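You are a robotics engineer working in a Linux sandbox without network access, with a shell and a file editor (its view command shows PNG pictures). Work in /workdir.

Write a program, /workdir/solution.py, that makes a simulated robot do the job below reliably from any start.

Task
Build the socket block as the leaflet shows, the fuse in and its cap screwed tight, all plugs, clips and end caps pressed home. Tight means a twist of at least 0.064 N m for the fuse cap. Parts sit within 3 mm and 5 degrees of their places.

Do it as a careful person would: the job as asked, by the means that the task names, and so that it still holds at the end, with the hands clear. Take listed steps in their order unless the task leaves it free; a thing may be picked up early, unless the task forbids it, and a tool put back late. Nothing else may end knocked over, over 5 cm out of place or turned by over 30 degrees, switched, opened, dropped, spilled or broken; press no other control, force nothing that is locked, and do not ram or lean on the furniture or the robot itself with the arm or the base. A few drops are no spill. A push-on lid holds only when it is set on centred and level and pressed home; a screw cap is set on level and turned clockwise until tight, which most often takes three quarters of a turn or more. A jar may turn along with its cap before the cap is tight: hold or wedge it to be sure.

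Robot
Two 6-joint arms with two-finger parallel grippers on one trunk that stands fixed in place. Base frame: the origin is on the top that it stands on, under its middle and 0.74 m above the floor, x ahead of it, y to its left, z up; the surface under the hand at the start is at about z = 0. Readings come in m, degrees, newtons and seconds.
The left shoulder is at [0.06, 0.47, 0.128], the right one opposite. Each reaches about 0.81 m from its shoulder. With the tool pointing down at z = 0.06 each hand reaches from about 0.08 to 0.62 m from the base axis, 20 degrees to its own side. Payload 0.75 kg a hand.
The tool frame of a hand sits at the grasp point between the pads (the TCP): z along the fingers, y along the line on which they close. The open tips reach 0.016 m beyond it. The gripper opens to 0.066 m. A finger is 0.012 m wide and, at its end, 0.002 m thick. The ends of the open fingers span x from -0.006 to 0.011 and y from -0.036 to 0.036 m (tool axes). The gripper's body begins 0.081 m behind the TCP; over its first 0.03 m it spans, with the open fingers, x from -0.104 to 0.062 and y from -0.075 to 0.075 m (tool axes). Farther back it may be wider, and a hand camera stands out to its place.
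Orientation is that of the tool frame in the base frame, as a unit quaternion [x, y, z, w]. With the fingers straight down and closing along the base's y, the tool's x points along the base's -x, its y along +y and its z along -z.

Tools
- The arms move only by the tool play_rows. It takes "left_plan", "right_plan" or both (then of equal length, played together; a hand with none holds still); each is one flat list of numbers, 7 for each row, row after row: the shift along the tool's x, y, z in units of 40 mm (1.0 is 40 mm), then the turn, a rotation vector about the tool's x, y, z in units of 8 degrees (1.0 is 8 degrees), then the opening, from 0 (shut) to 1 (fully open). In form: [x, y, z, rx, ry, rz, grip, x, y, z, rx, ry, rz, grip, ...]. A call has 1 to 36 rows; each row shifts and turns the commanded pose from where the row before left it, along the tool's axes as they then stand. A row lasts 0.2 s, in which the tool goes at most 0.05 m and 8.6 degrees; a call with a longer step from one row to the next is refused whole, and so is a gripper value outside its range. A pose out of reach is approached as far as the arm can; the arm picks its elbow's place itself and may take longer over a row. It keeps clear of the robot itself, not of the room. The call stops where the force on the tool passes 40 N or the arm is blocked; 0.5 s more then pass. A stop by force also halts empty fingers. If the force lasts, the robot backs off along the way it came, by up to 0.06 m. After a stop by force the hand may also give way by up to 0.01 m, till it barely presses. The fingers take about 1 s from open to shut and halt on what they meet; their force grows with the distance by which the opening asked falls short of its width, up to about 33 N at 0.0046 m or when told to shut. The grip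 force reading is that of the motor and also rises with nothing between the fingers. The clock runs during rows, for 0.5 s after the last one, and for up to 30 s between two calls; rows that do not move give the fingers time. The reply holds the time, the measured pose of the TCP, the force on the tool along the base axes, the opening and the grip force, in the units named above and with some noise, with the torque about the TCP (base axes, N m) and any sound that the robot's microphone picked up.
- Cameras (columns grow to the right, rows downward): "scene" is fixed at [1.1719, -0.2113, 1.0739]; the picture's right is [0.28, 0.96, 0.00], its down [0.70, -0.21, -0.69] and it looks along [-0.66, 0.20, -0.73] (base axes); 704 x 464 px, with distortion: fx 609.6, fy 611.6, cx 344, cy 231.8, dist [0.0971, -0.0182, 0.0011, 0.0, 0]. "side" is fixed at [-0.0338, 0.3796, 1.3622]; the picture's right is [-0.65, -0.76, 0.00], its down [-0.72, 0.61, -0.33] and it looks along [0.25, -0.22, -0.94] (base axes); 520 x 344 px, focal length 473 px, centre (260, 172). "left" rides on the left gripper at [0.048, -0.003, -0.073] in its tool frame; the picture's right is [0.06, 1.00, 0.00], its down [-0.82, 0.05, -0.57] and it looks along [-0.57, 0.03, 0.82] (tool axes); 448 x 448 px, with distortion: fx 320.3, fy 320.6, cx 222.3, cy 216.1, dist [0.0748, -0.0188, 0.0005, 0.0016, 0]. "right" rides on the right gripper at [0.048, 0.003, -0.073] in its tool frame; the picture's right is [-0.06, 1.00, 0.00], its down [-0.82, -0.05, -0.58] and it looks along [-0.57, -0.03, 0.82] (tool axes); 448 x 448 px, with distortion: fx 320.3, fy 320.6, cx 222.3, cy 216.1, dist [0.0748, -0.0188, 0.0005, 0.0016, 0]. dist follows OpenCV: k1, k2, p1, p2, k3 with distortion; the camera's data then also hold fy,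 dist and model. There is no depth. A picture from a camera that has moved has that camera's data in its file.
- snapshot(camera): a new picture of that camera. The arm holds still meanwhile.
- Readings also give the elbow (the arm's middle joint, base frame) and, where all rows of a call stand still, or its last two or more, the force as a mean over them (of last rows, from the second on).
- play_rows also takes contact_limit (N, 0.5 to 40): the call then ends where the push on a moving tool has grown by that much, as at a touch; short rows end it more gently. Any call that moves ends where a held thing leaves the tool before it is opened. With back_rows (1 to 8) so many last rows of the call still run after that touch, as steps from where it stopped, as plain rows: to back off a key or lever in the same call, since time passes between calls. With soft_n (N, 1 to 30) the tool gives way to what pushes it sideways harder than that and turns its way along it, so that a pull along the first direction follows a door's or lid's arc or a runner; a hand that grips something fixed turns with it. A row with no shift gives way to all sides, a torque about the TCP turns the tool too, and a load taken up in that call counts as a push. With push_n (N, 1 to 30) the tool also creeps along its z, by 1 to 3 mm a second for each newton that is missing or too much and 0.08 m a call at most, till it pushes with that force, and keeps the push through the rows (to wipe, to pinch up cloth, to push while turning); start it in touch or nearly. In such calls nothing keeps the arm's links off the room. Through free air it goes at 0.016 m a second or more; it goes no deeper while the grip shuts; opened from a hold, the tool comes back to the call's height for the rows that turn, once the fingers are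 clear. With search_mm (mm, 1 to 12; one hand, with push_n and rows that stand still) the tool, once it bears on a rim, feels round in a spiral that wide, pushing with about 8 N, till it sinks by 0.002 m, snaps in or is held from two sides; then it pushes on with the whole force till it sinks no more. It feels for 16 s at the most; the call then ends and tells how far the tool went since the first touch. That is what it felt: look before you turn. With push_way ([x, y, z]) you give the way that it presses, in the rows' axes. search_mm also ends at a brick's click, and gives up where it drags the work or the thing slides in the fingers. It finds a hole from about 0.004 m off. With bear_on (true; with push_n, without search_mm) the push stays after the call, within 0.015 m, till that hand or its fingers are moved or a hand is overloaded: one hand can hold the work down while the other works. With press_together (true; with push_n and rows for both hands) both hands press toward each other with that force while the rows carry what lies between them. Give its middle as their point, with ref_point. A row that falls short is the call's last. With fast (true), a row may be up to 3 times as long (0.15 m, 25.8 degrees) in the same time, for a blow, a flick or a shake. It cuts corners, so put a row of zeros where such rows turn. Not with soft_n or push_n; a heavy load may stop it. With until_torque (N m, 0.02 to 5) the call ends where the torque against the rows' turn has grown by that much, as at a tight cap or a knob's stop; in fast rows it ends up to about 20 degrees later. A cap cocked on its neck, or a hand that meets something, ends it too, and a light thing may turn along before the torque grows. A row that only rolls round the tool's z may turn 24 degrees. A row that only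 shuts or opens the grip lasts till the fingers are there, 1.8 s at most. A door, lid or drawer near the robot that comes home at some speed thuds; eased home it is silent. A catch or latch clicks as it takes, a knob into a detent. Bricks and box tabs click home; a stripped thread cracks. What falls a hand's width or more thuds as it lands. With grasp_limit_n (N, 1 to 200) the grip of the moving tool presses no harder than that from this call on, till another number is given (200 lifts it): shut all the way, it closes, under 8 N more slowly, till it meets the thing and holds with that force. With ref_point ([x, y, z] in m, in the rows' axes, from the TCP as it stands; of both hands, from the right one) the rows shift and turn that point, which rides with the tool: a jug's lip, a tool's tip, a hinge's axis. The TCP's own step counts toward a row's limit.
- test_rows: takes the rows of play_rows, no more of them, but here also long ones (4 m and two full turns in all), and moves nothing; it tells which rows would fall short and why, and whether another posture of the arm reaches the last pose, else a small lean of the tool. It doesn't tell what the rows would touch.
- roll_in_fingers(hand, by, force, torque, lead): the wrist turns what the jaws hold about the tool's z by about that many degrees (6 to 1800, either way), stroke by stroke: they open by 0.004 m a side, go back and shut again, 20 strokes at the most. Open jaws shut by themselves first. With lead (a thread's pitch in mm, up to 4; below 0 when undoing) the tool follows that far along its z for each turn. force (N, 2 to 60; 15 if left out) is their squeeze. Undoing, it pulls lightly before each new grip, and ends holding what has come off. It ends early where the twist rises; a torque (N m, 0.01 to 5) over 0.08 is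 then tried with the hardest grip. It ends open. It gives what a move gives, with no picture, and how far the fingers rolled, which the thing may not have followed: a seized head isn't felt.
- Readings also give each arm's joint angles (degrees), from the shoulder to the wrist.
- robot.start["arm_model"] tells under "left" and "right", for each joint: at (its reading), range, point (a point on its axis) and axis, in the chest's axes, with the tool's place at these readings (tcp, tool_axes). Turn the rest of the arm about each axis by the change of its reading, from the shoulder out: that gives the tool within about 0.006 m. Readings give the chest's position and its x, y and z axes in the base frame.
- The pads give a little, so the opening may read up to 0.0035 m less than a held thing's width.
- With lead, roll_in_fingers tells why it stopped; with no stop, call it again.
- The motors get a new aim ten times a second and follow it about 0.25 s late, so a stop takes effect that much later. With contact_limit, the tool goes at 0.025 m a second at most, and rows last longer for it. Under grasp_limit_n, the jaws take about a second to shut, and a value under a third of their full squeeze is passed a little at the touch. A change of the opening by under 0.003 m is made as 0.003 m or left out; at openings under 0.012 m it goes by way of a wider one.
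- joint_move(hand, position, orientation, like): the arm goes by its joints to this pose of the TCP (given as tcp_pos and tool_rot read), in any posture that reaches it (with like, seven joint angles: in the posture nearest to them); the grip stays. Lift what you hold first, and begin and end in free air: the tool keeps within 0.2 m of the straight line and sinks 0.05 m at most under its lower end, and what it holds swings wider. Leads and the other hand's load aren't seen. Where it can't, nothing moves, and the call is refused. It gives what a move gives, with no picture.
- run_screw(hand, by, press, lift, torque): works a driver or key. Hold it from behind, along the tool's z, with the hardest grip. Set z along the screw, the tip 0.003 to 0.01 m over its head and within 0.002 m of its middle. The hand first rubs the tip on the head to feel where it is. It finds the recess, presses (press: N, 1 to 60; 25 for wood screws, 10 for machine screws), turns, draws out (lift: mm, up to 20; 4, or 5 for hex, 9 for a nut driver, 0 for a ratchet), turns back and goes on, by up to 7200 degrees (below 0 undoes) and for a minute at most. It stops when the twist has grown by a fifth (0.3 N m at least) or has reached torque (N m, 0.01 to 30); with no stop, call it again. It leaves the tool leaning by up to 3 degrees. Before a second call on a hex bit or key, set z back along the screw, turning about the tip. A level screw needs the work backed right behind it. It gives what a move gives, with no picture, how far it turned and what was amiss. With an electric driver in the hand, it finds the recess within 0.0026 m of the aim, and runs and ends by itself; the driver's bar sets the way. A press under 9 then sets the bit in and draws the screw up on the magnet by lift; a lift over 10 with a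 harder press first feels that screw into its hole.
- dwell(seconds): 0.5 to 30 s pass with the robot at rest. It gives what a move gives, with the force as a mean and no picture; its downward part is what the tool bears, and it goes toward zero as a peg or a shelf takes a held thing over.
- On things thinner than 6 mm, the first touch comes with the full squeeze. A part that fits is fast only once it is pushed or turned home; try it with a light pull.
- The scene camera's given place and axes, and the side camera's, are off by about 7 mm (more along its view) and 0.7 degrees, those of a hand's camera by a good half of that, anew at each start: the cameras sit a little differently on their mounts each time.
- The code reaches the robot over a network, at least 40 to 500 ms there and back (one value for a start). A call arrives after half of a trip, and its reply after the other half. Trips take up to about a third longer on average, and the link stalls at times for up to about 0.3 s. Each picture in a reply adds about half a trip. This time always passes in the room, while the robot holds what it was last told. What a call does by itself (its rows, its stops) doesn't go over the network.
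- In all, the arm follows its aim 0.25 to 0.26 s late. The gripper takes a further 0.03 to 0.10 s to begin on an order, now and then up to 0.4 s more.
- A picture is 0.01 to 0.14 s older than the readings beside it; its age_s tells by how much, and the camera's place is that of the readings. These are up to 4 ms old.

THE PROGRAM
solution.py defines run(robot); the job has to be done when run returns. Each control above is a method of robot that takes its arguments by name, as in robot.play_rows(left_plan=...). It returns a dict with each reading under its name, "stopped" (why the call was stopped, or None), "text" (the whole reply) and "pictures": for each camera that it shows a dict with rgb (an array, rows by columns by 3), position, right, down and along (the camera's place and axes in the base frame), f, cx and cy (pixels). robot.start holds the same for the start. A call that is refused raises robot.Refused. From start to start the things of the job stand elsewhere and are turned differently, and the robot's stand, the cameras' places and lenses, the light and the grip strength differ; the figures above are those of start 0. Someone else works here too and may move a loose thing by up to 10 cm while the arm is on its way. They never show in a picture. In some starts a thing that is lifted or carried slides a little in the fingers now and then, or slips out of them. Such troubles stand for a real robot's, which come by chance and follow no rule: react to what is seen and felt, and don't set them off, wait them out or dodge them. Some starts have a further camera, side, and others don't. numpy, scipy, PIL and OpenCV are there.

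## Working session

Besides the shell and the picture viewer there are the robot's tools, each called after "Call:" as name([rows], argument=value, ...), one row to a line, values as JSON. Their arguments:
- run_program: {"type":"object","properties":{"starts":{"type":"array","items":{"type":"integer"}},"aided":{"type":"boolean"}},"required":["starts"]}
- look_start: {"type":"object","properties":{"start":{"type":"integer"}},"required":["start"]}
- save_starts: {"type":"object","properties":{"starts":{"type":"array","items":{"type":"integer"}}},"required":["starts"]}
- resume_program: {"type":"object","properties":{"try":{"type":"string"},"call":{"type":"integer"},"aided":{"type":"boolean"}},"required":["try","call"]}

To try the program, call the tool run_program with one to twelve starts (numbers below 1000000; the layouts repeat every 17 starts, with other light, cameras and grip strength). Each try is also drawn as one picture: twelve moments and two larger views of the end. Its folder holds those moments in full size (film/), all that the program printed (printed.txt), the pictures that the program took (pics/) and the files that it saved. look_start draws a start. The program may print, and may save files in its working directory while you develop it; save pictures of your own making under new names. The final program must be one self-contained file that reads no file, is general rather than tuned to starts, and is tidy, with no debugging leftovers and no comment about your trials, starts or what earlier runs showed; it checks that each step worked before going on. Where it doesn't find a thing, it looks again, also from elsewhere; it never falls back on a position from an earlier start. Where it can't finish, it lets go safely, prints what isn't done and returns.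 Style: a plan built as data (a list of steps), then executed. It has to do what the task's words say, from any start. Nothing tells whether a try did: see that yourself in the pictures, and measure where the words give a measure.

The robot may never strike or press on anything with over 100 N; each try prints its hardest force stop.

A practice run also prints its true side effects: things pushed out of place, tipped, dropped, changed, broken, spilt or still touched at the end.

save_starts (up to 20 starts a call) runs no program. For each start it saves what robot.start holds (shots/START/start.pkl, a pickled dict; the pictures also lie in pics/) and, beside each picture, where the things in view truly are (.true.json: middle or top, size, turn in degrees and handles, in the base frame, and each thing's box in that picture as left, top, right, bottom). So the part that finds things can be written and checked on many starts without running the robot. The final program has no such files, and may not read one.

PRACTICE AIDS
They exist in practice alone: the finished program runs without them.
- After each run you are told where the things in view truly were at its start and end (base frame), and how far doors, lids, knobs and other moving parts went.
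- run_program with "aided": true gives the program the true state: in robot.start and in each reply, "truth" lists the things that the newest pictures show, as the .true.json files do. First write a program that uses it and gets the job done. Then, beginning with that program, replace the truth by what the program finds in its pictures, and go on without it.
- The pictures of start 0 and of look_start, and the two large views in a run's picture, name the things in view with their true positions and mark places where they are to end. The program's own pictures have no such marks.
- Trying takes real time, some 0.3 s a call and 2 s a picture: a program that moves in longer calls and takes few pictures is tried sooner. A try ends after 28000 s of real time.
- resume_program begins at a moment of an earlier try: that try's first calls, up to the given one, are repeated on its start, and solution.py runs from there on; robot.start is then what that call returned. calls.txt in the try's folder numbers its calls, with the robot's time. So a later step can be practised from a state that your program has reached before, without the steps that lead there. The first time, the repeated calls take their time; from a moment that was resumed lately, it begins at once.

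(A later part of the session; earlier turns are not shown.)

```bash
cd /workdir; sed -n 1900,2330p tmp/final_solution.py
```

```text
    def __init__(self, cell, part, grasps, goals, needs, later=None, rests=()):
        self.cell, self.part, self.later = cell, part, later
        self.T, self.width, self.cost = grasps
        self.holder = cell.holder(part)
        if self.holder:
            self.T, self.cost = np.r_[self.T, [part.grasp]], np.r_[self.cost, 0]
            self.width = np.r_[self.width, width_of(part.kind, part.grasp)]
        for failed in part.failures:
            self.cost = self.cost + 3 * (np.linalg.norm(self.T[:, :3, 1:3] - failed[:3, 1:3], axis=(1, 2)) < 0.2)
        self.solids = cell.obstacles(but=[part])
        self.stations = np.array([*goals, *rests] + ([] if self.holder else [part.T]))
        self.goals, self.rests = slice(len(goals)), slice(len(goals), len(goals) + len(rests))
        self.costs = np.array([self.hope(T, needs if k < len(goals) else CASUAL) for k, T in enumerate(self.stations)])
        self.checked = np.zeros(len(self.stations), bool)

    def hope(self, T, needs):
        """The cost of each hold at a station if nothing is in the way."""
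        tools = T @ self.T
        tilt = np.degrees(np.arccos(np.clip(-tools[:, 2, 2], -1, 1)))
        hull = np.concatenate([solid.points for solid in make_gripper(20.0)])
        open_ = np.flatnonzero((tilt < 62) & (apply(tools, hull)[..., 2].min(1) > 0.5))
        costs = np.full((2, len(tools)), np.inf, np.float32)
        tools = tools[open_]
        off_centre = np.linalg.norm((tools @ PAD)[:, :2, 3] - T[:2, 3], axis=1)
        for arm in self.cell.arms:
            q = arm.solve(np.array([tools, shift(z=self.part.kind.tip + 25) @ tools, tools @ shift(z=-35)]))
            jump = np.where(np.abs(q - q[0]).max((0, 2)) < 45, 0, np.inf)
            unfit = strain(q[0], needs) + 2 * (tilt[open_] / needs.lean) ** 2 + 2 * off_centre / needs.lean
            costs[arm.index, open_] = posture_cost(q).max(0) + jump + self.cost[open_] + unfit
        return costs

    def check(self, k):
        open_ = np.flatnonzero(np.isfinite(self.costs[k]).any(0))
        room = room_of(self.stations[k] @ self.T[open_], self.width[open_], NARROW, self.solids)
        if self.later is not None and k < self.goals.stop:
            room = np.minimum(room, room_of(self.later @ self.T[open_], self.width[open_], NARROW, self.solids) - 3.5)
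        self.costs[k][:, open_] += np.select([room > 0.3, room > -1.5], [0.8 * np.maximum(3 - room, 0), 10 - 4 * room], np.inf)
        self.checked[k] = True

    def direct(self):
        """The cost, the arm and the grasp of the best single hold from where the part rests to the first goal."""
        for k in (0, len(self.stations) - 1):
            self.check(k)
        costs = self.costs[0] + self.costs[-1]
        a, g = np.unravel_index(costs.argmin(), costs.shape)
        return costs[a, g], self.cell.arms[a], self.T[g]


class Planner(Holds):
    """Finds the cheapest chain of holds that takes a part from where it is to one of the goals, over rests and hand-overs."""
    RELAY, HANDOVER = 3.0, 4.0

    def __init__(self, cell, part, goals, needs, later=None):
        super().__init__(cell, part, grasps_of(part.kind), goals, needs, later, resting_places(cell, part))
        abreast, facing = (np.float32(self.T[:, :3, k] @ self.T[:, :3, k].T) for k in (1, 2))
        cost = self.cost.astype(np.float32)
        passing = self.HANDOVER + 0.8 * facing ** 2 + 0.6 * abreast ** 2 + cost[:, None] + cost
        self.passes = np.array([np.where(facing < 0.3, passing, np.inf)] * 2)
        self.compared = np.zeros(len(self.T), bool)

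    def compare(self, g):
        """Checks which grasps leave room for the fingers of this one."""
        open_ = np.flatnonzero(np.isfinite(self.passes[:, g]).any(0) & ~self.compared)
        if len(open_):
            hand = make_gripper(self.width[g], min(NARROW + 1, (OPEN - self.width[g]) / 2))
            room = room_of(inv(self.T[g]) @ self.T[open_], self.width[open_], NARROW + 1, hand, False)
            extra = np.select([room > 2, room > 0], [0.7 * np.maximum(5.5 - room, 0), 10 - 2 * room], np.inf)
            self.passes[:, g, open_] += extra
            self.passes[:, open_, g] += extra
        self.compared[g] = True

    def chain(self):
        """The cheapest chain at the costs known so far: its cost, and its moves as (what, arm, grasp, station or grasp)."""
        levels, rests = [self.costs[self.goals].min(0)], self.costs[self.rests]
        for _ in range(3):
            onward = (rests + levels[-1]).min((1, 2), initial=np.inf)
            by_table = (rests + onward[:, None, None]).min(0, initial=np.inf) + self.RELAY
            levels.append(np.minimum.reduce([levels[-1], by_table, (self.passes + levels[-1][::-1, None, :]).min(2)]))
        if self.holder:
            a, g = self.holder.index, len(self.T) - 1
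            total, moves = levels[-1][a, g], []
        else:
            a, g = np.unravel_index((self.costs[-1] + levels[-1]).argmin(), levels[-1].shape)
            total, moves = self.costs[-1, a, g] + levels[-1][a, g], [("pick", a, g, len(self.stations) - 1)]
        for n in (2, 1, 0):
            if np.isfinite(total) and levels[n + 1][a, g] < levels[n][a, g]:
                passing = self.passes[a, g] + levels[n][1 - a]
                if passing.min() <= levels[n + 1][a, g]:
                    moves.append(("pass", a, g, passing.argmin()))
                    a, g = 1 - a, passing.argmin()
                else:
                    r = self.rests.start + (rests[:, a, g] + (rests + levels[n]).min((1, 2))).argmin()
                    moves.append(("put", a, g, r))
                    a, g = np.unravel_index((self.costs[r] + levels[n]).argmin(), levels[n].shape)
                    moves.append(("pick", a, g, r))
        return total, moves + [("fit", a, g, self.costs[self.goals, a, g].argmin())]

    def plan(self):
        """The cost and the moves, each as (what, arm, the grasp taken or kept, the part's pose); no moves if none works."""
        if not self.holder:
            self.check(len(self.stations) - 1)
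        for _ in range(600):
            total, moves = self.chain()
            if not np.isfinite(total):
                break
            stations = {k for what, _, _, k in moves if what != "pass" and not self.checked[k]}
            pairs = [(g, k) for what, _, g, k in moves if what == "pass" and not (self.compared[g] or self.compared[k])]
            for k in stations:
                self.check(k)
            for g, k in pairs:
                self.compare(g if moves[0][2] == g else k)
            if stations or pairs:
                continue
            out = []
            for what, a, g, k in moves:
                arm = self.cell.arms[a]
                place = meeting(self.cell, arm, self.T[g], [self.T[k], self.T[k] @ shift(z=-60)]) if what == "pass" else self.stations[k]
                if place is None:
                    self.passes[a, g, k] = np.inf
                    break
                out.append((what, arm, self.T[k if what == "pass" else g], place))
            else:
                return total, out
        return np.inf, []


# ---------------------------------------------------------------- handling parts

SNUG = spread(0.8, 0.8, 0.5, 0.7, 0.7, 1.2)
PAD_GIVE = 0.7
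HELD, SLID, CANTED = spread(1.2, 0.6, 1.0, 0.4, 1.2, 0.4), spread(4, 0.6, 4, 0.5, 8, 0.5), spread(1.2, 0.8, 1.0, 4, 1.2, 0.4)
# Where a fit of a grasp starts: its spread, its penalty, and its shifts and its pitch in the tool's frame.
GRIP_GUESSES = [(HELD, 0, x, 0, 0) for x in (0, 2, -2)] + [(SLID, 4, *start) for start in (
    (0, 0, 0), (4, 0, 0), (-4, 0, 0), (0, 5, 0), (0, -4, 0), (0, 0, 12), (0, 0, -12))] + [(CANTED, 6, 0, 0, 0)]
# The ways in which a part may have slid or swivelled farther than that.
ASKEW = [shift(x, 0, z) for x, z in ((0, 10), (0, 17), (9, 0), (-9, 0), (8, 9), (-8, 9))] + [
    shift(PAD_MIDDLE, 0, 10) @ turn(EY, pitch) @ shift(-PAD_MIDDLE, 0, -10) for pitch in (-80, -60, -40, -25, 25, 40, 60, 80)]


class Hands(Cell):
    """Finds, takes, passes and leaves parts."""

    def watcher(self, point):
        return self.arms[int(point[1] < self.calibration.base[1, 3])]

    def circle(self, point, distance, asides):
        """Yields a growing list of pictures of a place, taken from these sides."""
        arm = self.watcher(point)
        self.park(arm.partner)
        bearing = heading(apply(self.calibration.base, arm.chain.shoulder) - point)
        views = []
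        for aside in asides:
            view = self.look(arm, point, distance, bearing + aside)
            if view is not None:
                views.append(self.develop(self.locate(view)))
                yield views

    def look_round(self, point, distance, asides):
        views = list(self.circle(point, distance, asides))
        return views[-1] if views else []

    def evidence(self, part, views):
        """What the pictures say of a part, and what may hide it."""
        known = self.bodies([part])
        return [Evidence(view, part.kind.colour, known) for view in views], [*known, (BOARD, np.eye(4)), (RAIL, self.rail)]

    def confirm(self, part, edges=0.65):
        """Looks closely at where a loose part should be; returns whether it is there, with that share of its edges if in doubt."""
        found = None
        for views in self.circle(part.T[:3, 3], 190, (-50, 50, 150, -130)):
            if len(views) > 1:
                evidences, blockers = self.evidence(part, views)
                T = nearby(part.kind, part.T, evidences, blockers)
                found = identify(part.kind, T, evidences, blockers, np.minimum(part.leads, 1.3 * SURE))
                if found.quality < 1.9:
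                    other = search(part.kind, views, self.bodies([part]))
                    found = other if other and other.quality > found.quality + 0.1 else found
                if found.quality < 1.2 or found.quality > 1.9 and is_sure(found.leads):
                    break
        if found is None or found.quality < (1.45 if found.edges > edges else 1.9):
            return False
        part.T, part.leads = found.T, found.leads
        return True

    def observe(self, part):
        """Brings the pose of a loose part up to date, and searches for it if it is gone."""
        if part.T is not None:
            if self.confirm(part):
                return
            part.lose(part.T)
        if part.last is not None:
            self.seek(part, self.look_round(part.last * (1, 1, 0), 330, (-70, 70, 180)))
            if part.T is not None and self.confirm(part):
                return
        self.find_loose()
        if part.T is None or not self.confirm(part, 0.4):
            raise Trouble(f"the {part.name} is nowhere to be seen")

    def find_loose(self):
        """Surveys the table for all that is not in its place yet; a fuse that nobody has touched is left in its holder."""
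        loose = [part for part in self.parts if not part.placed and part.T is not FUSE_STORED]
        for part in loose:
            part.T, part.leads = None, 0 * part.leads
        self.find_all(loose, self.survey())

    def carry(self, arm, T):
        """Takes the part in the hand to a pose through free air."""
        self.travel(arm, arm.solve(T @ arm.held.grasp))

    def fit_in_hand(self, part, P, tool, views, guesses=GRIP_GUESSES):
        """The merit and the node of the best pose near P for a part between the fingers of the tool."""
        pad, into_world = (tool @ PAD)[:3, 3], np.kron(np.eye(2), tool[:3, :3])
        blockers, rated = self.bodies([part]), []
        for cov, penalty, x, z, pitch in guesses:
            start = tool @ moved(inv(tool) @ P, np.array([x, 0, z, 0, pitch, 0]))
            node = Node(start, carried(into_world @ cov @ into_world.T, pad, P[:3, 3]), P)
            fit([(view, Node(view.pose), part.kind.shape, node) for view in views], (10, 7, 4, 2) if penalty else (6, 4, 3, 2), blockers)
            error = gap(node.T, P)
            merit = node.support - 0.4 * node.expected - 0.5 * error @ node.info @ error - penalty
            if part.kind.mark is not None:
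                merit += 60 * sum(mark_contrast(part.kind, node.T, view, blockers) for view in views)
            rated.append((merit, node))
        return max(rated, key=lambda pair: pair[0])

    def fit_ways(self, arm, P, tool, views):
        """Fits near P each way round that the jaws' width and earlier pictures leave in doubt; returns the best fit and its leads."""
        part, kind = arm.held, arm.held.kind
        misfit = np.abs([width_of(kind, R.T @ part.grasp[:3, :3]) - PAD_GIVE - arm.width for R in kind.lookalikes])
        leads = part.leads + 7 * np.maximum(misfit - misfit.min() - 0.3, 0)
        fits = [self.fit_in_hand(part, P @ pose(R), tool, views) if lead < leads.min() + SURE else None
                for R, lead in zip(kind.lookalikes, leads)]
        best, leads = weigh(kind, np.array([(pair or fits[leads.argmin()])[0] for pair in fits]) - leads)
        return fits[best], leads

    def inspect(self, arm, views, exact=False):
        """Fits the grasp to pictures, the first from the hand's own camera.

        Unless it is to be exact, a grasp is only changed where the part has clearly slid.
        """
        part, kind = arm.held, arm.held.kind
        tool = views[0].pose @ inv(arm.mount)
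        P = tool @ inv(part.grasp)
        (merit, node), leads = self.fit_ways(arm, P, tool, views)
        if node.share < 0.62:
            evidences = self.evidence(part, views)[0]
            fits = [(merit + 4, node), *(self.fit_in_hand(part, tool @ S @ inv(tool) @ P, tool, views, GRIP_GUESSES[3:8]) for S in ASKEW)]
            likeliest = max(fits, key=lambda pair: pair[0] + 0.04 * sum(e.cover(kind.shape, pair[1].T)[0] for e in evidences))[1]
            if likeliest is not node:
                (_, node), leads = self.fit_ways(arm, likeliest.T, tool, views)
        part.leads = leads
        change = gap(node.T, P)
        if exact or max(norm(change[:3]), norm(change[3:])) > 3:
            part.grasp = inv(node.T) @ (arm.tool if exact else tool)

    def check_grasp(self, arm):
        """Raises if the hand's camera shows that the part has slid in the fingers."""
        part, grasp, view = arm.held, arm.held.grasp, arm.snap()
        view.pose = arm.tool @ arm.mount
        self.inspect(arm, [self.develop(view)])
        if part.grasp is not grasp:
            raise Slip(f"the {part.name} has slid in the {arm.hand} hand")

    def watch(self, arm):
        """Pictures of the part in this hand from its own camera and, where it finds a place, from the other.

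        The lines of sight should cross squarely; at a rod, which shows little but its sides, they should do so as seen from above.
        """
        other, shape, P, half = arm.partner, arm.held.kind.shape, arm.load, arm.held.kind.half
        flatten = (1, 1, half[2] < 3 * half[0])
        own = unit((P[:3, 3] - (arm.tool @ arm.mount)[:3, 3]) * flatten)
        blockers, rated = [(shape, P), (Hand(arm.width), arm.tool), *self.bodies([arm.held])], []
        for distance in (190, 260, 330):
            for q in self.sights(other, P[:3, 3] - 10 * EZ, distance, (10, 22, 34, 46, 58))[0]:
                eye = (other.place(q) @ other.mount)[:3, 3]
                points, weight, _ = shape.facing(apply(inv(P), eye))
                shown = weight @ ~hidden(apply(P, points), eye, blockers) / weight.sum()
                rated.append((0.5 * posture_cost(q) + 3 * (own @ unit((P[:3, 3] - eye) * flatten)) ** 2 - 4 * shown + distance / 100, q))
        side = self.look_from(other, [q for _, q in sorted(rated, key=lambda pair: pair[0])])
        sides = [] if side is None else [self.develop(self.locate(side))]
        return [self.glance(arm), *sides]

    def glance(self, arm):
        return self.develop(self.locate(arm.snap()))

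    def sweep_for(self, arm, part, T, width):
        """How far beyond the part's sides the fingers had best open at this pose of the tool."""
        solids = self.obstacles(arm, [part])
        for sweep in (7.0, 5.5, 4.0, 3.2):
            if room_of(T[None], np.array([width]), sweep, solids, False)[0] > 0.45 * sweep:
                return min(sweep, (OPEN - width) / 2)
        return NARROW

    def close_on(self, arm, part, P, grasp, sweep):
        """Slips the open fingers over a part at pose P and shuts them; returns the grasp."""
        T, width = P @ grasp, width_of(part.kind, grasp)
        body = apply(inv(grasp), part.kind.skin)
        reach = max(TIP + 3 - body[np.abs(body[:, 0] - PAD_MIDDLE) < 12, 2].min(), 6)
        mouth, past = T @ shift(z=-reach), T @ shift(z=min(8 - reach, 0))
        arm.follow(arm.line(mouth, 20))
        if arm.settle(mouth, min(0.3 * sweep, 1.0), slack=1 + 2 * np.abs(T[:3, 2])) and arm.ease(past, 2.2) and arm.ease(T, 1.0):
            arm.settle(T, 2.5, 3)
        error = gap(T, arm.tool)
        if norm(error[:3]) < 3.5:
            arm.grip(0)
            if -3.5 < arm.width - width < min(0.1 * width, 2.5):
                return pinched(part.kind, inv(P) @ arm.tool)
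            if part.T is not None and arm.width < 0.75 * width:
                part.lose(P)
            arm.grip(width + 2 * sweep)
        part.failures.append(grasp)
        self.withdraw(arm)
        raise Trouble(f"the {arm.hand} hand did not get the {part.name}")

    def withdraw(self, arm, distance=45):
        arm.follow(arm.line(arm.tool @ shift(z=-distance), 12))

    def take(self, arm, part, grasp):
        """Shuts the fingers on a resting part."""
        self.park(arm.partner)
        T, width = part.T @ grasp, gape(part.kind, grasp)
        sweep = self.sweep_for(arm, part, T, width)
        arm.opening = max(width + 2 * sweep, 12.5)
        self.travel(arm, next(q for q in (arm.solve(T @ shift(z=-back)) for back in (55, 45, 35, 0)) if not np.isnan(q).any()), 2)
        view = self.glance(arm)
        found = Sighting(part.kind, part.T, *self.evidence(part, [view]), cov=SNUG)
        if found.quality < 1.0 and found.edges < 0.68 and found.node.expected > 12:
            raise Trouble(f"the {part.name} is no longer where it was")
        part.grasp = self.close_on(arm, part, found.T, grasp, sweep)
        part.last, part.T, arm.held = part.T[:3, 3], None, part

    def pick(self, arm, part, grasp):
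        self.take(arm, part, grasp)
        for rise in (max(25, 75 - apply(arm.load, part.kind.skin)[:, 2].min()), part.kind.tip + 22):
            if not np.isnan(arm.solve(shift(z=rise) @ arm.tool)).any():
                break
        arm.follow(arm.line(shift(z=rise) @ arm.tool, 10), 1)
        self.inspect(arm, [self.glance(arm)])

    def release(self, arm):
        """Opens the fingers and draws them off the part."""
        part = arm.held
        part.T = arm.load
        arm.grip(arm.width + 1 + 2 * self.sweep_for(arm, part, arm.tool, width_of(part.kind, part.grasp)))
        arm.held = None
        self.withdraw(arm)

    def lower(self, arm, T, height=12):
        """Sets the part in the hand down at a pose."""
        self.carry(arm, shift(z=height + 18) @ T)
        self.inspect(arm, [self.glance(arm)])
        T = T @ arm.held.grasp
        arm.follow(arm.line(shift(z=2.5) @ T, 12))
        arm.settle(shift(z=2.5) @ T, 0.6, slack=(1, 1, 2.5))
        for force in (0, 2, 4):
            if force == 0 or gap(arm.tool, T)[2] > 0.5:
                arm.follow(arm.line(shift(z=-0.5) @ T), force=-force * EZ)

    def put(self, arm, T):
        part = arm.held
        self.park(arm.partner)
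        self.lower(arm, T)
        self.release(arm)
        flat = resting(part.kind, part.T)
        part.T = part.T if flat is None else flat

    def meet(self, holder, place, T):
        """Brings the held part to a place in the air, and the other tool to the pose T in the part's frame."""
        other = holder.partner
        self.park(other)
        self.carry(holder, place)
        self.inspect(holder, [self.glance(holder)])
        self.travel(other, other.solve(holder.load @ T), 2)
        return self.glance(other)

    def hand_over(self, giver, grasp, place):
        taker, part = giver.partner, giver.held
        width = width_of(part.kind, grasp)
        taker.opening = min(width + 2 * (NARROW + 2), OPEN)
        view = self.meet(giver, place, grasp @ shift(z=-60))
        expected = giver.load
        offsets = (np.zeros(3), *3 * view.pose[:3, :2].T, *-3 * view.pose[:3, :2].T)
        tries = [Node(shift(*offset) @ expected, spread(2, 2, 2, 1.2, 1.2, 1.2), expected) for offset in offsets]
        for node in tries:
            fit([(view, Node(view.pose), part.kind.shape, node)], (6, 4, 3, 2))
        seen = max(tries, key=lambda n: n.support - 0.4 * n.expected - norm(gap(n.T, expected)[:3]))
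        correction = inv(expected) @ seen.T if seen.share > 0.45 else np.eye(4)
        self.close_on(taker, part, expected @ correction, grasp, NARROW + 2)
        grasp = pinched(part.kind, inv(giver.load @ correction) @ taker.tool)
        giver.grip(giver.width + 1 + 2 * (NARROW + 1))
        part.grasp, giver.held, taker.held = grasp, None, part
        self.withdraw(giver, 55)
        self.park(giver)
        self.inspect(taker, [self.glance(taker)])

    def holder(self, part):
        return next((arm for arm in self.arms if arm.held is part), None)

    def set_aside(self, arm):
        """Puts the part in the hand down as it hangs, on a free place of the table."""
        part, solids = arm.held, self.obstacles()
        self.park(arm.partner)
        height = arm.load[2, 3] - apply(arm.load, part.kind.skin)[:, 2].min()
        places = np.array([pose(rot(EZ, yaw) @ arm.load[:3, :3], (x, y, height + level + 1)) for x, level in ((-160, 0), (-78, BOARD_TOP))
                           for y in range(-300, 301, 50) for yaw in range(0, 360, 30)])
        q = arm.solve(places @ part.grasp)
        cost = posture_cost(q) + posture_cost(arm.solve(shift(z=30) @ places @ part.grasp)) + np.abs(places[:, 1, 3]) / 150
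        cost += 0.2 * np.maximum(40 - clearance(places[:, :3, 3] + 30 * EZ, solids, 40), 0)
        for k in np.argsort(cost)[:60]:
            if np.isfinite(cost[k]) and self.room(arm, q[k], solids) > 0.5:
                self.lower(arm, places[k])
                self.release(arm)
                part.lose(part.T)
                return
        raise Trouble(f"no place to put the {part.name} down")

    def dislodge(self, part):
        """Gets a part out of a spot in which no hand can take it squarely."""
        cost, arm, grasp = Holds(self, part, slanting_grasps_of(part.kind), [part.T], CASUAL).direct()
        if not np.isfinite(cost):
            raise Trouble(f"no hand can take hold of the {part.name}")
        self.pick(arm, part, grasp)

    def fetch(self, part, goals, needs, later=None):
        """Gets the part into a hand in which it can go to one of the goals; returns that arm and that goal."""
        for _ in range(9):
            if self.holder(part) is None:
                self.observe(part)
            moves = Planner(self, part, goals, needs, later).plan()[1]
            if not moves and self.holder(part):
                self.set_aside(self.holder(part))
                continue
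```

```bash
cd /workdir; sed -n 2330,2640p tmp/final_solution.py
```

```text
                continue
            if not moves:
                self.dislodge(part)
                continue
            what, arm, grasp, T = moves[0]
            if what == "fit":
                self.park(arm.partner)
                return arm, T
            if what == "pick":
                self.pick(arm, part, grasp)
            elif what == "put":
                self.put(arm, T)
            else:
                self.hand_over(arm, grasp, T)
        raise Trouble(f"the {part.name} does not come to lie right in a hand")


# ---------------------------------------------------------------- the job

NEEDS = {"press": Needs(8, 58), "slide": Needs(25, 52), "drop": Needs(45, 30), "screw": Needs(4, 40)}


class Step(collections.namedtuple("Step", "action part carrier place aside clear", defaults=(None, None, 0.0, 12.0))):
    """One step: place is the part's final pose in its carrier's frame; it comes from clear above, and from aside along the rail."""

    @property
    def key(self):
        return self.part, self.place[1, 3]


def seat(x, y, z, yaw):
    return shift(x, y, z) @ turn(EZ, yaw)


MODULES = ("switch module", "white outlet", "grey outlet", "red outlet", "charger module", "data module")
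PLAN = [
    Step("find", "kit"),
    Step("press", "end cap", "rail", seat(0, 160.3, 33.9, 90), 2.5, 14),
    *(Step("slide", name, "rail", seat(0, 125 - 50 * k, 38, -90)) for k, name in enumerate(MODULES)),
    Step("press", "end cap", "rail", seat(0, -160.3, 33.9, 90), -2.5, 14),
    Step("drop", "fuse", "switch module", FUSE_SEATED),
    Step("screw", "fuse cap", "switch module", seat(10.2, 0, 30, 0)),
    Step("press", "clip", "rail", seat(47, 75, 27.9, 90)),
    Step("press", "clip", "rail", seat(47, -75, 27.9, 90)),
    Step("press", "outlet tester", "white outlet", seat(0, 0, 41, 90)),
    Step("press", "plug timer", "grey outlet", seat(0, 0, 37.1, 90)),
    Step("press", "phone charger", "red outlet", seat(0, 0, 38.8, 90)),
    Step("press", "purple stick", "charger module", seat(-12, 0, 40.3, 90)),
    Step("press", "pink stick", "charger module", seat(12, 0, 37.4, 90)),
    Step("press", "teal stick", "data module", seat(-12, 0, 39.5, 90)),
    Step("press", "white stick", "data module", seat(12, 0, 43.5, 90)),
]
# The parts, in the order in which they are easiest to tell from one another.
KIT = ("red outlet", "charger module", "data module", "outlet tester", "switch module", "white outlet", "grey outlet", "plug timer",
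       "end cap", "end cap", "phone charger", "teal stick", "pink stick", "purple stick", "white stick", "clip", "clip", "fuse cap", "fuse")
TRACK, MOUTH = seat(0, 0, 38, -90), -175.1
# A module's way into the mouth of the rail: its share of the first offset aside, its depth, and its share of the first turn.
WAY_IN = ((1, 2, 1), (-0.8, 3.5, 1), (-0.8, 6, 0.45), (-0.4, 10, 0), (0, 14, 0))
ON_TRACK, IN_SEAT = spread(1.0, 2.0, 0.3, 0.3, 0.3, 1.2), spread(1.5, 1.5, 2.5, 2, 2, 2)
MISSES = np.stack(np.meshgrid(np.arange(-4, 4.1, 0.2), np.arange(-4, 4.1, 0.2), indexing="ij"), -1)
CAP_GRASP = pose(DOWN, (0, 0, 14.2)) @ shift(x=-1.5)
# The twist in N m that the wrist must read for the cap to count as tight, the joint's own friction included.
TIGHT = 0.135
WIGGLE = np.array([(0, 0, 0, 1.5 * np.cos(a), 0.6 * np.sin(a), 1.5 * np.sin(a)) for a in np.arange(8) * np.pi / 2] + [np.zeros(6)])


def alike(kind, T):
    """The poses that are the same as T to this kind of part."""
    return [T @ turn(EZ, spin) @ pose(S) for S in kind.same for spin in (range(0, 360, 30) if kind.is_round else (0,))]


def nearest(kind, T, other):
    """The pose that is the same as T to this kind of part, and turned most like another."""
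    T = min(alike(kind, T), key=lambda A: norm(gap(A, other)[3:]))
    return T @ turn(EZ, heading((inv(T) @ other)[:3, 0])) if kind.is_round else T


class Job(Hands):
    """The steps of the leaflet. Each action looks how far its step has got, and does what is left."""

    def __init__(self, robot):
        super().__init__(robot)
        self.parts = [Part(name) for name in KIT]
        self.named("fuse").T = FUSE_STORED
        self.chosen, self.pops, self.unheard = {}, 0, 0

    def named(self, name):
        return next((part for part in self.parts if part.name == name), None)

    def home(self, step):
        return (self.rail if step.carrier == "rail" else self.named(step.carrier).T) @ step.place

    def choose(self, step):
        """The part for a step: of the loose ones of its kind, the one that is easiest to bring."""
        if step.key not in self.chosen:
            parts = [part for part in self.parts if part.name == step.part and part not in self.chosen.values()]
            goals = alike(parts[0].kind, self.home(step))
            costs = [1e3 if part.T is None or len(parts) == 1 else Planner(self, part, goals, NEEDS[step.action]).plan()[0]
                     for part in parts]
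            part = self.chosen[step.key] = parts[int(np.argmin(costs))]
            part.carrier, part.place = self.named(step.carrier), step.place
        return self.chosen[step.key]

    def error(self, step):
        """How far a step's part is from its home: across, in height, and in turn; and the whole step to it."""
        part = self.choose(step)
        error = gap(part.T, nearest(part.kind, self.home(step), part.T))
        return norm(error[:2]), error[2], norm(error[3:]), error

    def is_in(self, step, P):
        """Whether the tip of the step's part is in its slot with the part at this pose."""
        kind = KINDS[step.part]
        tip, home = (0, 0, -kind.half[2] - kind.tip * (not kind.is_round)), nearest(kind, self.home(step), P)
        error = apply(P, tip) - apply(home, tip)
        return norm(error[:2]) < (3.5 if kind.is_round else 9) and -4 < error[2] < 0.72 * kind.tip and norm(gap(P, home)[3:]) < 25

    def recall(self, step):
        """The step's part; one that was lost is searched for, and may turn out to be in its place."""
        part = self.choose(step)
        if part.T is None and self.holder(part) is None:
            self.observe(part)
            _, height, turned, error = self.error(step)
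            if part.kind.stands:
                part.placed = abs(error[0]) < 3.5 and abs(height) < 3 and turned < 8 and MOUTH < part.T[1, 3] < 135
            else:
                part.placed = self.is_in(step, part.T)
        return part

    def refit(self, part, views):
        """Fits a part that sits in the block to pictures; returns whether they show it."""
        foot = shift(z=-part.kind.half[2])
        if part.kind.stands:
            y = (part.place if part.fast else inv(self.rail) @ part.T)[1, 3]
            cov, starts = ON_TRACK, [self.rail @ shift(y=y + dy) @ TRACK for dy in ((0, -1.5, 1.5) if part.fast else (0, -3.5, 3.5, -7, 7))]
        else:
            cov, starts = IN_SEAT, [shift(0, y, z) @ part.T for y, z in ((0, 0), (0, 4), (0, -4), (3, 0), (-3, 0))]
        evidences, blockers = self.evidence(part, views)

        def best(poses):
            return max((Sighting(part.kind, T, evidences, blockers, (6, 4, 3, 2), cov).node for T in poses),
                       key=lambda node: node.support - node.expected * (0.4 + 0.008 * norm(gap(node.T, starts[0])[:3])))

        found = best(starts)
        if found.share < 0.8 and not part.kind.stands:
            leaning = best([part.T @ foot @ turn(axis, lean) @ inv(foot) for axis in (EX, EY) for lean in (-18, -9, 9, 18)])
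            found = leaning if leaning.share > found.share + 0.1 else found
        if found.share < 0.62 or part.fast and norm(gap(found.T @ foot, starts[0] @ foot)[:2]) > 4:
            return False
        change = found.T @ inv(part.T)
        for other in self.resting():
            if other is part or other.placed and other.carrier is part:
                other.T = change @ other.T
        return True

    def measure(self, part):
        """Looks at a part that sits in the block, from more sides if need be; returns whether it is there."""
        point = part.T[:3, 3]
        for views in self.circle(point, 190, (-50, 50, 0, 110, -150)):
            rays = [view.pose[:3, 3] - point for view in views]
            if max(angle_between(a, b) for a in rays for b in rays) > 18 and self.refit(part, views):
                return True
        return False

    def check(self, step):
        """Measures how far a placed part is from its home; raises if it is neither seen there nor known to be fast."""
        part = self.choose(step)
        if not self.measure(part) and not part.fast:
            part.lose(part.T)
            raise Trouble(f"the {part.name} is not in its place")
        return self.error(step)

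    def find(self, _):
        """Surveys the table until the whole kit is found; what stays hidden is sought again when its turn comes."""
        for _ in range(3):
            missing = [part for part in self.parts if part.T is None]
            if missing:
                self.find_all(missing, self.survey())

    def aim(self, step):
        """Brings a part over its home and measures it there with both cameras; returns the arm and the part's goal."""
        part = self.choose(step)
        if part.carrier and self.holder(part) is None:
            self.measure(part.carrier)
        for _ in range(3):
            arm, goal = self.fetch(part, alike(part.kind, self.home(step)), NEEDS[step.action])
            self.carry(arm, shift(z=part.kind.tip + step.clear) @ goal)
            views = self.watch(arm)
            self.inspect(arm, views, exact=True)
            if part.carrier:
                self.refit(part.carrier, views)
            goal = nearest(part.kind, self.home(step), arm.load)
            if norm(gap(goal, arm.load)[3:]) < 25 and not np.isnan(arm.solve(goal @ part.grasp)).any():
                return arm, goal
        raise Trouble(f"the {part.name} does not come to lie right in a hand")

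    def enter(self, arm, T, forces, tries, aside=0.0):
        """Feels for the opening over the tool's pose T, and returns whether it is found; the part comes down from aside."""
        chance, part, snaps = np.exp(-0.5 * (MISSES ** 2).sum(-1) / 0.8 ** 2), arm.held, arm.sounds["snap"]
        depth = part.kind.tip
        arm.follow(arm.line(shift(0, aside, gap(arm.tool, T)[2]) @ T, 10))
        arm.follow(arm.line(shift(0, aside, depth + 3) @ T, 10))
        for _ in range(tries):
            best = np.unravel_index(cv2.GaussianBlur(chance, (0, 0), 3).argmax(), chance.shape)
            rim = shift(*MISSES[best], depth) @ T
            if not arm.settle(shift(z=1.8) @ rim, 0.4, 6, (1, 1, 3)):
                break
            for k, force in enumerate(forces):
                arm.follow([arm.solve(shift(z=min(gap(arm.tool, rim)[2], 0.5) - 1.5) @ rim)], force=-force * EZ)
                error = gap(arm.tool, shift(z=depth) @ T)
                if error[2] < -max(2.8, 0.3 * depth * (not part.kind.is_round)) or arm.sounds["snap"] > snaps:
                    return True
                if k >= 3 and error[2] > -1.5:
                    break
            chance *= 1 - 0.85 * np.exp(-0.5 * ((MISSES - error[:2]) ** 2).sum(-1) / 0.6 ** 2)
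            arm.follow(arm.line(shift(z=2.5 - error[2]) @ arm.tool), force=np.zeros(3))
            self.check_grasp(arm)
        return False

    def push(self, arm, T, heard, limit=34):
        """Presses straight down to the tool's pose T, harder wherever it sticks, until a snap adds to the sounds heard."""
        T, force, relief = pose(T, (*arm.tool[:2, 3], T[2, 3])), 10.0, np.zeros(3)
        for _ in range(18):
            before = gap(arm.tool, T)
            drift = before[:3] * (1, 1, 0)
            if (arm.sounds - heard)["snap"] or force > limit or before[2] < -3 or norm(drift) > 3.2:
                break
            q = arm.solve(shift(z=before[2]) @ T)
            back = -unit(drift) * np.clip(3 * (norm(drift) - 0.5), 0, 0.2 * force)
            if arm.bear_down(q + WIGGLE if force > 23 else [q], back + relief - force * EZ):
                break
            felt = self.calibration.base[:3, :3] @ arm.reply[arm.hand + "_ft_force"]
            relief += 0.6 * felt * (1, 1, 0) * (norm(felt) > 29) * np.clip(1 - 6 / norm(felt[:2]), 0, 1)
            force += 3.3 * (before[2] - gap(arm.tool, T)[2] < 2)
        arm.follow([arm.q], force=-5 * EZ)

    def tamp(self, step, limit):
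        """Presses on a part that stands in its place with the shut fingertips."""
        part = self.choose(step)
        top = part.T[:3, 3] + part.kind.shape.hi[:, 2].max() * EZ
        yaws, leans = np.array(list(itertools.product(range(0, 360, 15), (0, 15, -15)))).T
        tools = np.array([pose(R, top) for R in spins(2, yaws) @ spins(1, leans) @ DOWN]) @ shift(-PAD_MIDDLE, 0, -TIP)
        ends = shift(z=-max(self.error(step)[1], 0)) @ tools
        room = room_of(ends, np.zeros(len(ends)), 0.0, self.obstacles(but=[part]))
        q = np.array([arm.solve(shift(z=20) @ tools) for arm in self.arms])
        cost = posture_cost(q) + strain(q, NEEDS["press"]) + np.abs(leans) / 6 + np.where(room > 0.5, 0.5 * np.maximum(6 - room, 0), np.inf)
        if not np.isfinite(cost.min()):
            raise Trouble(f"no hand can press the {part.name} home")
        a, k = np.unravel_index(cost.argmin(), cost.shape)
        arm = self.arms[a]
        self.park(arm.partner)
        arm.grip(0)
        self.travel(arm, q[a, k], 2)
        self.glance(arm)
        heard = arm.sounds.copy()
        arm.follow(arm.line(shift(z=3) @ tools[k]))
        arm.settle(shift(z=2) @ tools[k], 0.5, 5, (1, 1, 3))
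        arm.follow(arm.line(shift(z=-0.5) @ tools[k]), force=-3 * EZ)
        self.push(arm, ends[k], heard, limit)
        self.withdraw(arm)

    def press_again(self, step, limit):
        """Takes hold of a part that stands in its place, sets it upright and presses it."""
        part = self.choose(step)
        goal = nearest(part.kind, self.home(step), part.T)
        arm = self.retake(part, goal, NEEDS["press"])
        heard, error = arm.sounds.copy(), gap(arm.load, goal)
        if norm(error[3:]) > 4:
            arm.follow(arm.line(shift(z=error[2]) @ goal @ part.grasp), force=-3 * EZ)
        self.push(arm, goal @ part.grasp, heard, limit)
        self.release(arm)

    def insert(self, step):
        """Presses a part into its slot and lets go, as a pull would lift the light rail; raises if it is seen outside."""
        arm, goal = self.aim(step)
        part, heard = arm.held, arm.sounds.copy()
        if not self.enter(arm, goal @ part.grasp, (0, 2, 4, 7, 10, 13), 10, step.aside):
            part.leads *= 0.3
            raise Trouble(f"the {part.name} finds no way into its place")
        self.push(arm, goal @ part.grasp, heard)
        if not (arm.sounds - heard)["snap"]:
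            self.inspect(arm, [self.glance(a) for a in (arm, arm.partner) if not a.parked], exact=True)
            if not self.is_in(step, arm.load):
                raise Trouble(f"the {part.name} does not go in")
        part.placed, part.retries = True, 0
        self.release(arm)
        part.fast = (arm.sounds - heard)["snap"] > (arm.sounds - heard)["pop"]

    def press(self, step):
        """A part is home when it was heard to snap in, or has stood a second push, and is seen upright and down."""
        part, ear = self.recall(step), self.arms[0]
        if not part.placed:
            self.insert(step)
        while part.placed:
            across, height, turned, _ = self.check(step)
            if part.carrier and across > 2 and self.measure(part.carrier):
                _, height, turned, _ = self.check(step)
            slack = min(part.retries, 2)
            if turned < 6 + slack and (height < 2.2 + slack if part.fast else height < 1.6 and slack):
                part.fast = True
                return
            if part.retries >= 4 or not (part.fast or self.is_in(step, part.T)):
                part.placed = part.fast
                break
            part.retries, snaps = part.retries + 1, ear.snaps
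            remedy = self.press_again if part.retries % 2 or turned > 6 else self.tamp
            remedy(step, 21 if height < 1.6 else 34)
            part.fast = ear.snaps > snaps or part.fast and ear.snaps == snaps
        raise Trouble(f"the {part.name} does not go home")

    def drop(self, step):
        part = self.recall(step)
```

```bash
cd /workdir; sed -n 2640,2890p tmp/final_solution.py
```

```text
        part = self.recall(step)
        if not part.placed:
            arm, goal = self.aim(step)
            T, part.retries = goal @ part.grasp, part.retries + 1
            if not self.enter(arm, T, (0, 1, 2, 3, 3, 3), part.retries + 1):
                raise Slip(f"the {part.name} has met the rim of its holder, and may have swivelled in the fingers")
            for height, force in itertools.product((12, 0), (1, 2, 3, None)):
                error = gap(arm.tool, shift(z=height) @ T)
                if norm(error[:2]) > 2.5 or force is None and error[2] > 2.5:
                    raise Trouble(f"the {part.name} does not go in")
                if force and error[2] > 2:
                    arm.follow(arm.line(shift(z=height) @ T, 4), force=-force * EZ)
            part.placed = True
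            self.release(arm)
            part.T = goal
        self.measure(part.carrier)
        across, height, _, _ = self.check(step)
        if across > 3 or abs(height) > 3:
            part.lose(part.T)
            raise Trouble(f"the {part.name} is not down in its holder")
        part.fast = True

    def orbit(self, arm, home, degrees, force=None):
        """Turns the tool clockwise round the cap's axis, giving way sideways; returns the twist that the wrist is left with, in N m."""
        part, (*drift, height) = arm.held, gap(arm.load, home)[:3]
        give = unit(np.array(drift)) * max(norm(drift) - 0.4, 0)
        P = shift(*give, max(height - 0.5 * (force is not None), -0.5)) @ nearest(part.kind, home, arm.load)
        tools = [P @ turn(EZ, -a) @ part.grasp for a in np.linspace(0, degrees, int(abs(degrees) / 7) + 2)[1:]]
        if arm.follow(self.calibration.solve(arm, np.array(tools)), 2, force):
            raise Trouble(f"the {arm.hand} hand met something")
        return -arm.reading[:3, 2] @ arm.reply[arm.hand + "_moment"]

    def stroke(self, arm, home, way):
        """Turns the cap as far as the wrist rolls, clockwise if way is 1, and grips it anew; returns whether it was tight."""
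        part, taut = arm.held, [False]
        while way * arm.q[5] < 135 + 25 * taut[-1]:
            degrees = way * (6 if taut[-1] else 20)
            twist = self.orbit(arm, home, degrees, -2 * EZ)
            part.turned += degrees
            taut.append(way > 0 and twist > TIGHT)
            if sum(taut[-4:]) >= 3:
                return True
        arm.relax()
        P = shift(z=np.clip(arm.load[2, 3] - home[2, 3], 0, 3)) @ nearest(part.kind, home, arm.tool @ inv(CAP_GRASP))
        arm.grip(arm.width + 9)
        part.grasp = CAP_GRASP
        arm.follow(arm.line(P @ CAP_GRASP))
        self.orbit(arm, home, -150 * way - arm.q[5])
        P = pose(nearest(part.kind, home, arm.load), P[:3, 3])
        arm.settle(P @ CAP_GRASP, 0.6)
        arm.grip(0)
        part.grasp = pinched(part.kind, inv(P) @ arm.tool)
        return False

    def set_on(self, step):
        """Sets the cap level on its neck; returns the arm that holds it."""
        arm, goal = self.aim(step)
        T = goal @ arm.held.grasp
        arm.follow(arm.line(shift(z=9) @ T, 5))
        arm.settle(shift(z=7) @ T, 0.4, 8, (1, 1, 3))
        for force in (0, 2, 4):
            arm.follow(arm.line(T, 3), force=-force * EZ)
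        if gap(arm.load, goal)[2] > 6:
            arm.held.leads *= 0.3
            raise Trouble(f"the {arm.held.name} does not go on its neck")
        arm.held.placed, arm.held.turned = True, 0
        return arm

    def screw(self, step):
        part = self.recall(step)
        if part.placed:
            self.check(step)
        arm = self.retake(part, part.T, NEEDS["screw"]) if part.placed else self.set_on(step)
        try:
            tight = any(self.stroke(arm, self.home(step), 1) for _ in range(8))
        except Slip:
            part.T, part.placed = shift(z=1) @ self.home(step), True
            raise
        if not tight or part.turned < 270:
            for _ in range(2 if tight else 5):
                self.stroke(arm, self.home(step), -1)
            part.placed = False
            raise Trouble(f"the {part.name} does not take its thread")
        arm.relax()
        self.release(arm)
        part.T, part.fast, part.retries = self.home(step), True, part.retries + 1
        self.measure(part.carrier)
        across, height, _, _ = self.check(step)
        if max(across - 0.8, height) > 1.2 + part.retries:
            raise Trouble(f"the {part.name} is not down on its neck")

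    def retake(self, part, goal, needs, later=None):
        """Takes a part that sits in the block in a grasp that serves up to the goal; returns the arm."""
        cost, arm, grasp = Holds(self, part, grasps_of(part.kind), [goal], needs, later).direct()
        if not np.isfinite(cost):
            raise Trouble(f"no hand can take hold of the {part.name}")
        self.take(arm, part, grasp)
        return arm

    def along(self, arm):
        """Where the module in the hand is, across the rail and along it."""
        return (inv(self.rail) @ arm.load)[:2, 3]

    def on_rail(self, arm, x, y, z=-0.5, yaw=0.0):
        """The tool's pose for the module in the hand to be there, turned about the middle of its front."""
        front = arm.held.kind.half[0]
        return self.rail @ shift(x, y + front, z) @ turn(EZ, yaw) @ shift(y=-front) @ TRACK @ arm.held.grasp

    def advance(self, arm, x, y, force, yaw=0.0):
        """Slides the module in the hand over the floor of the rail; returns by how much it lags."""
        way = np.sign(y - self.along(arm)[1])
        stopped = arm.follow(arm.line(self.on_rail(arm, x, y, yaw=yaw), 7), 1, way * force * EY - 1.5 * EZ)
        if stopped or gap(arm.tool, self.on_rail(arm, x, y, 0))[2] > 4:
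            raise Trouble(f"the {arm.held.name} is jammed")
        return way * (y - self.along(arm)[1])

    def regrasp(self, arm):
        """Lets the module lie down flat on the pad, and takes it anew, with the fingertips well above the rail's lips."""
        part = arm.held
        arm.relax()
        arm.grip(arm.width + 6)
        rise = LIPS + 9.5 - min(solid.lo[2] for solid in arm.solids())
        if rise > 1.5:
            arm.follow(arm.line(shift(z=rise) @ arm.tool))
        level = self.rail @ shift(*self.along(arm)) @ turn(EZ, heading((inv(self.rail) @ arm.load)[:3, 1])) @ TRACK
        evidences, blockers = self.evidence(part, [self.glance(arm)])
        found = max((Sighting(part.kind, shift(x, y) @ level, evidences, blockers, (8, 5, 3, 2), spread(2, 2, 0.1, 0.1, 0.1, 2))
                     for x, y in ((0, 0), (2, 0), (-2, 0), (0, 2), (0, -2))), key=lambda sighting: sighting.merit)
        arm.grip(0)
        part.grasp = pinched(part.kind, inv(found.T) @ arm.tool)

    def thread(self, arm):
        """Leads the module under the rail's lips with one corner first, draws it against that side and turns it straight."""
        part = arm.held
        for side in (-1, 1, -1, 1):
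            x, yaw = -4 * side, 7 * side
            if self.along(arm)[1] > MOUTH - 4:
                self.advance(arm, self.along(arm)[0], MOUTH - 5, 0.5)
            arm.follow(arm.line(self.on_rail(arm, x, MOUTH - 7, 2, yaw)))
            arm.settle(self.on_rail(arm, x, MOUTH - 6, 1.5, yaw), 0.6, 4, (1, 2, 2))
            for force in (0.5, 2, 3):
                if gap(arm.tool, self.on_rail(arm, x, MOUTH, 0))[2] > 0.3:
                    arm.follow(arm.line(self.on_rail(arm, x, MOUTH - 5, -1, yaw)), force=-force * EZ)
            if all(self.advance(arm, across * x, MOUTH + along, 0.5, turned * yaw) < 5.2 for across, along, turned in WAY_IN):
                return
        self.advance(arm, self.along(arm)[0], MOUTH - 8, 0.5)
        part.placed = False
        self.release(arm)
        raise Trouble(f"the {part.name} does not go under the rail's lips")

    def shove(self, arm, end):
        """Slides the module in the hand along the rail, as far towards the end as the arm goes with ease, and lets it go."""
        stops = np.linspace(self.along(arm)[1], end, 60)
        tools = np.array([self.on_rail(arm, 0, y) for y in stops])
        bends = np.nan_to_num(arm.solve(np.array([tools, tools @ shift(z=-30)]))[..., 2]).min(0)
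        end = end if bends.min() > min(28, bends[0] - 2) else stops[np.cumsum(bends < min(34, bends[0] - 1)) == 0][-1]
        force = 1.0
        while force < 4.3 and self.along(arm)[1] < end - 0.8:
            here = self.along(arm)[1]
            lag = self.advance(arm, 0, min(end, here + (12 if here < MOUTH + 35 else 25)), force)
            if lag > 8:
                break
            force += 0.7 * (lag > 3.5 or end - here < 4.5)
        arm.relax()
        self.release(arm)

    def slide(self, step):
        part = self.recall(step)
        for _ in range(6):
            if part.placed:
                lag = -self.check(step)[3][1]
                if lag < 1.2:
                    part.fast = True
                    return
                arm = self.retake(part, shift(y=min(lag, 60)) @ part.T, NEEDS["slide"], self.home(step))
            else:
                arm, entry = self.fetch(part, [self.rail @ shift(y=MOUTH - 9) @ TRACK], NEEDS["slide"], self.home(step))
                self.lower(arm, entry)
                part.placed = True
                self.regrasp(arm)
            if self.along(arm)[1] < MOUTH + 5:
                self.thread(arm)
            self.shove(arm, step.place[1, 3])
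        raise Trouble(f"the {part.name} does not slide home")

    def recover(self):
        """Lifts the hands clear after a step went wrong; what is in its place is let go first."""
        for arm in sorted(self.arms, key=lambda a: -a.tool[2, 3]):
            if arm.held is not None and arm.held.placed:
                self.release(arm)
            elif not arm.parked and arm.tool[2, 3] < 130:
                arm.follow(arm.line(shift(z=30) @ arm.tool, 6), force=np.zeros(3))

    def perform(self, step):
        """Tries a step until it is done; returns what stands in its way if it cannot be."""
        failures, trouble = 0, None
        for _ in range(20):
            try:
                if trouble:
                    self.recover()
                for arm in self.arms:
                    if arm.held is not None and failures in (3, 5):
                        self.set_aside(arm)
                getattr(self, step.action)(step)
                return None
            except Exception as caught:
                trouble = caught
                failures += not isinstance(caught, Slip)
            if failures == 8:
                break
        return trouble

    def mend(self, done):
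        """After a pop that no snap has followed, looks the pressed parts over, and then presses them again one by one."""
        ear, pressed = self.arms[0], [step for step in done[::-1] if step.action == "press"]
        popped, self.pops = ear.sounds["pop"] > self.pops, ear.sounds["pop"]
        suspects = sorted(pressed, key=lambda step: step is not done[-1] and step.part != "end cap")
        for trusted, step in itertools.product((True, False), suspects):
            if popped and ear.snaps + self.unheard < len(pressed):
                part = self.choose(step)
                part.fast, part.retries = trusted, 0
                trouble = self.perform(step)
                if trouble:
                    return trouble
        self.unheard = len(pressed) - ear.snaps
        return None

    def clear(self):
        """Leaves what the hands hold on the table, and takes them away from the block."""
            self.recover()
        for arm in self.arms:
            if arm.held is not None:
                    self.set_aside(arm)
        for arm in self.arms:
                self.park(arm)


def run(robot):
    job = Job(robot)
    for k, step in enumerate(PLAN):
        trouble = job.perform(step) or job.mend(PLAN[:k + 1])
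        if trouble:
            job.clear()
            print(f"Stopped because {trouble}. Not done:", ", ".join(f"{left.action} {left.part}" for left in PLAN[k:]))
            return
    job.clear()
    print("The socket block is built.")
```

```bash
cd /workdir; mkdir -p old/src12 && cp src/*.py old/src12/; python3 tmp/final.py --install; cmp solution.py tmp/final_solution.py && echo same; grep -n "open(\|imwrite\|pickle\|truth\|log(\"\|print(" solution.py
```

```text
unused globals set()
unused methods set()
unread attributes set()
undefined set()
2889 lines; longest 140 ; over 140: 0
same
2886:            print(f"Stopped because {trouble}. Not done:", ", ".join(f"{left.action} {left.part}" for left in PLAN[k:]))
2889:    print("The socket block is built.")
```

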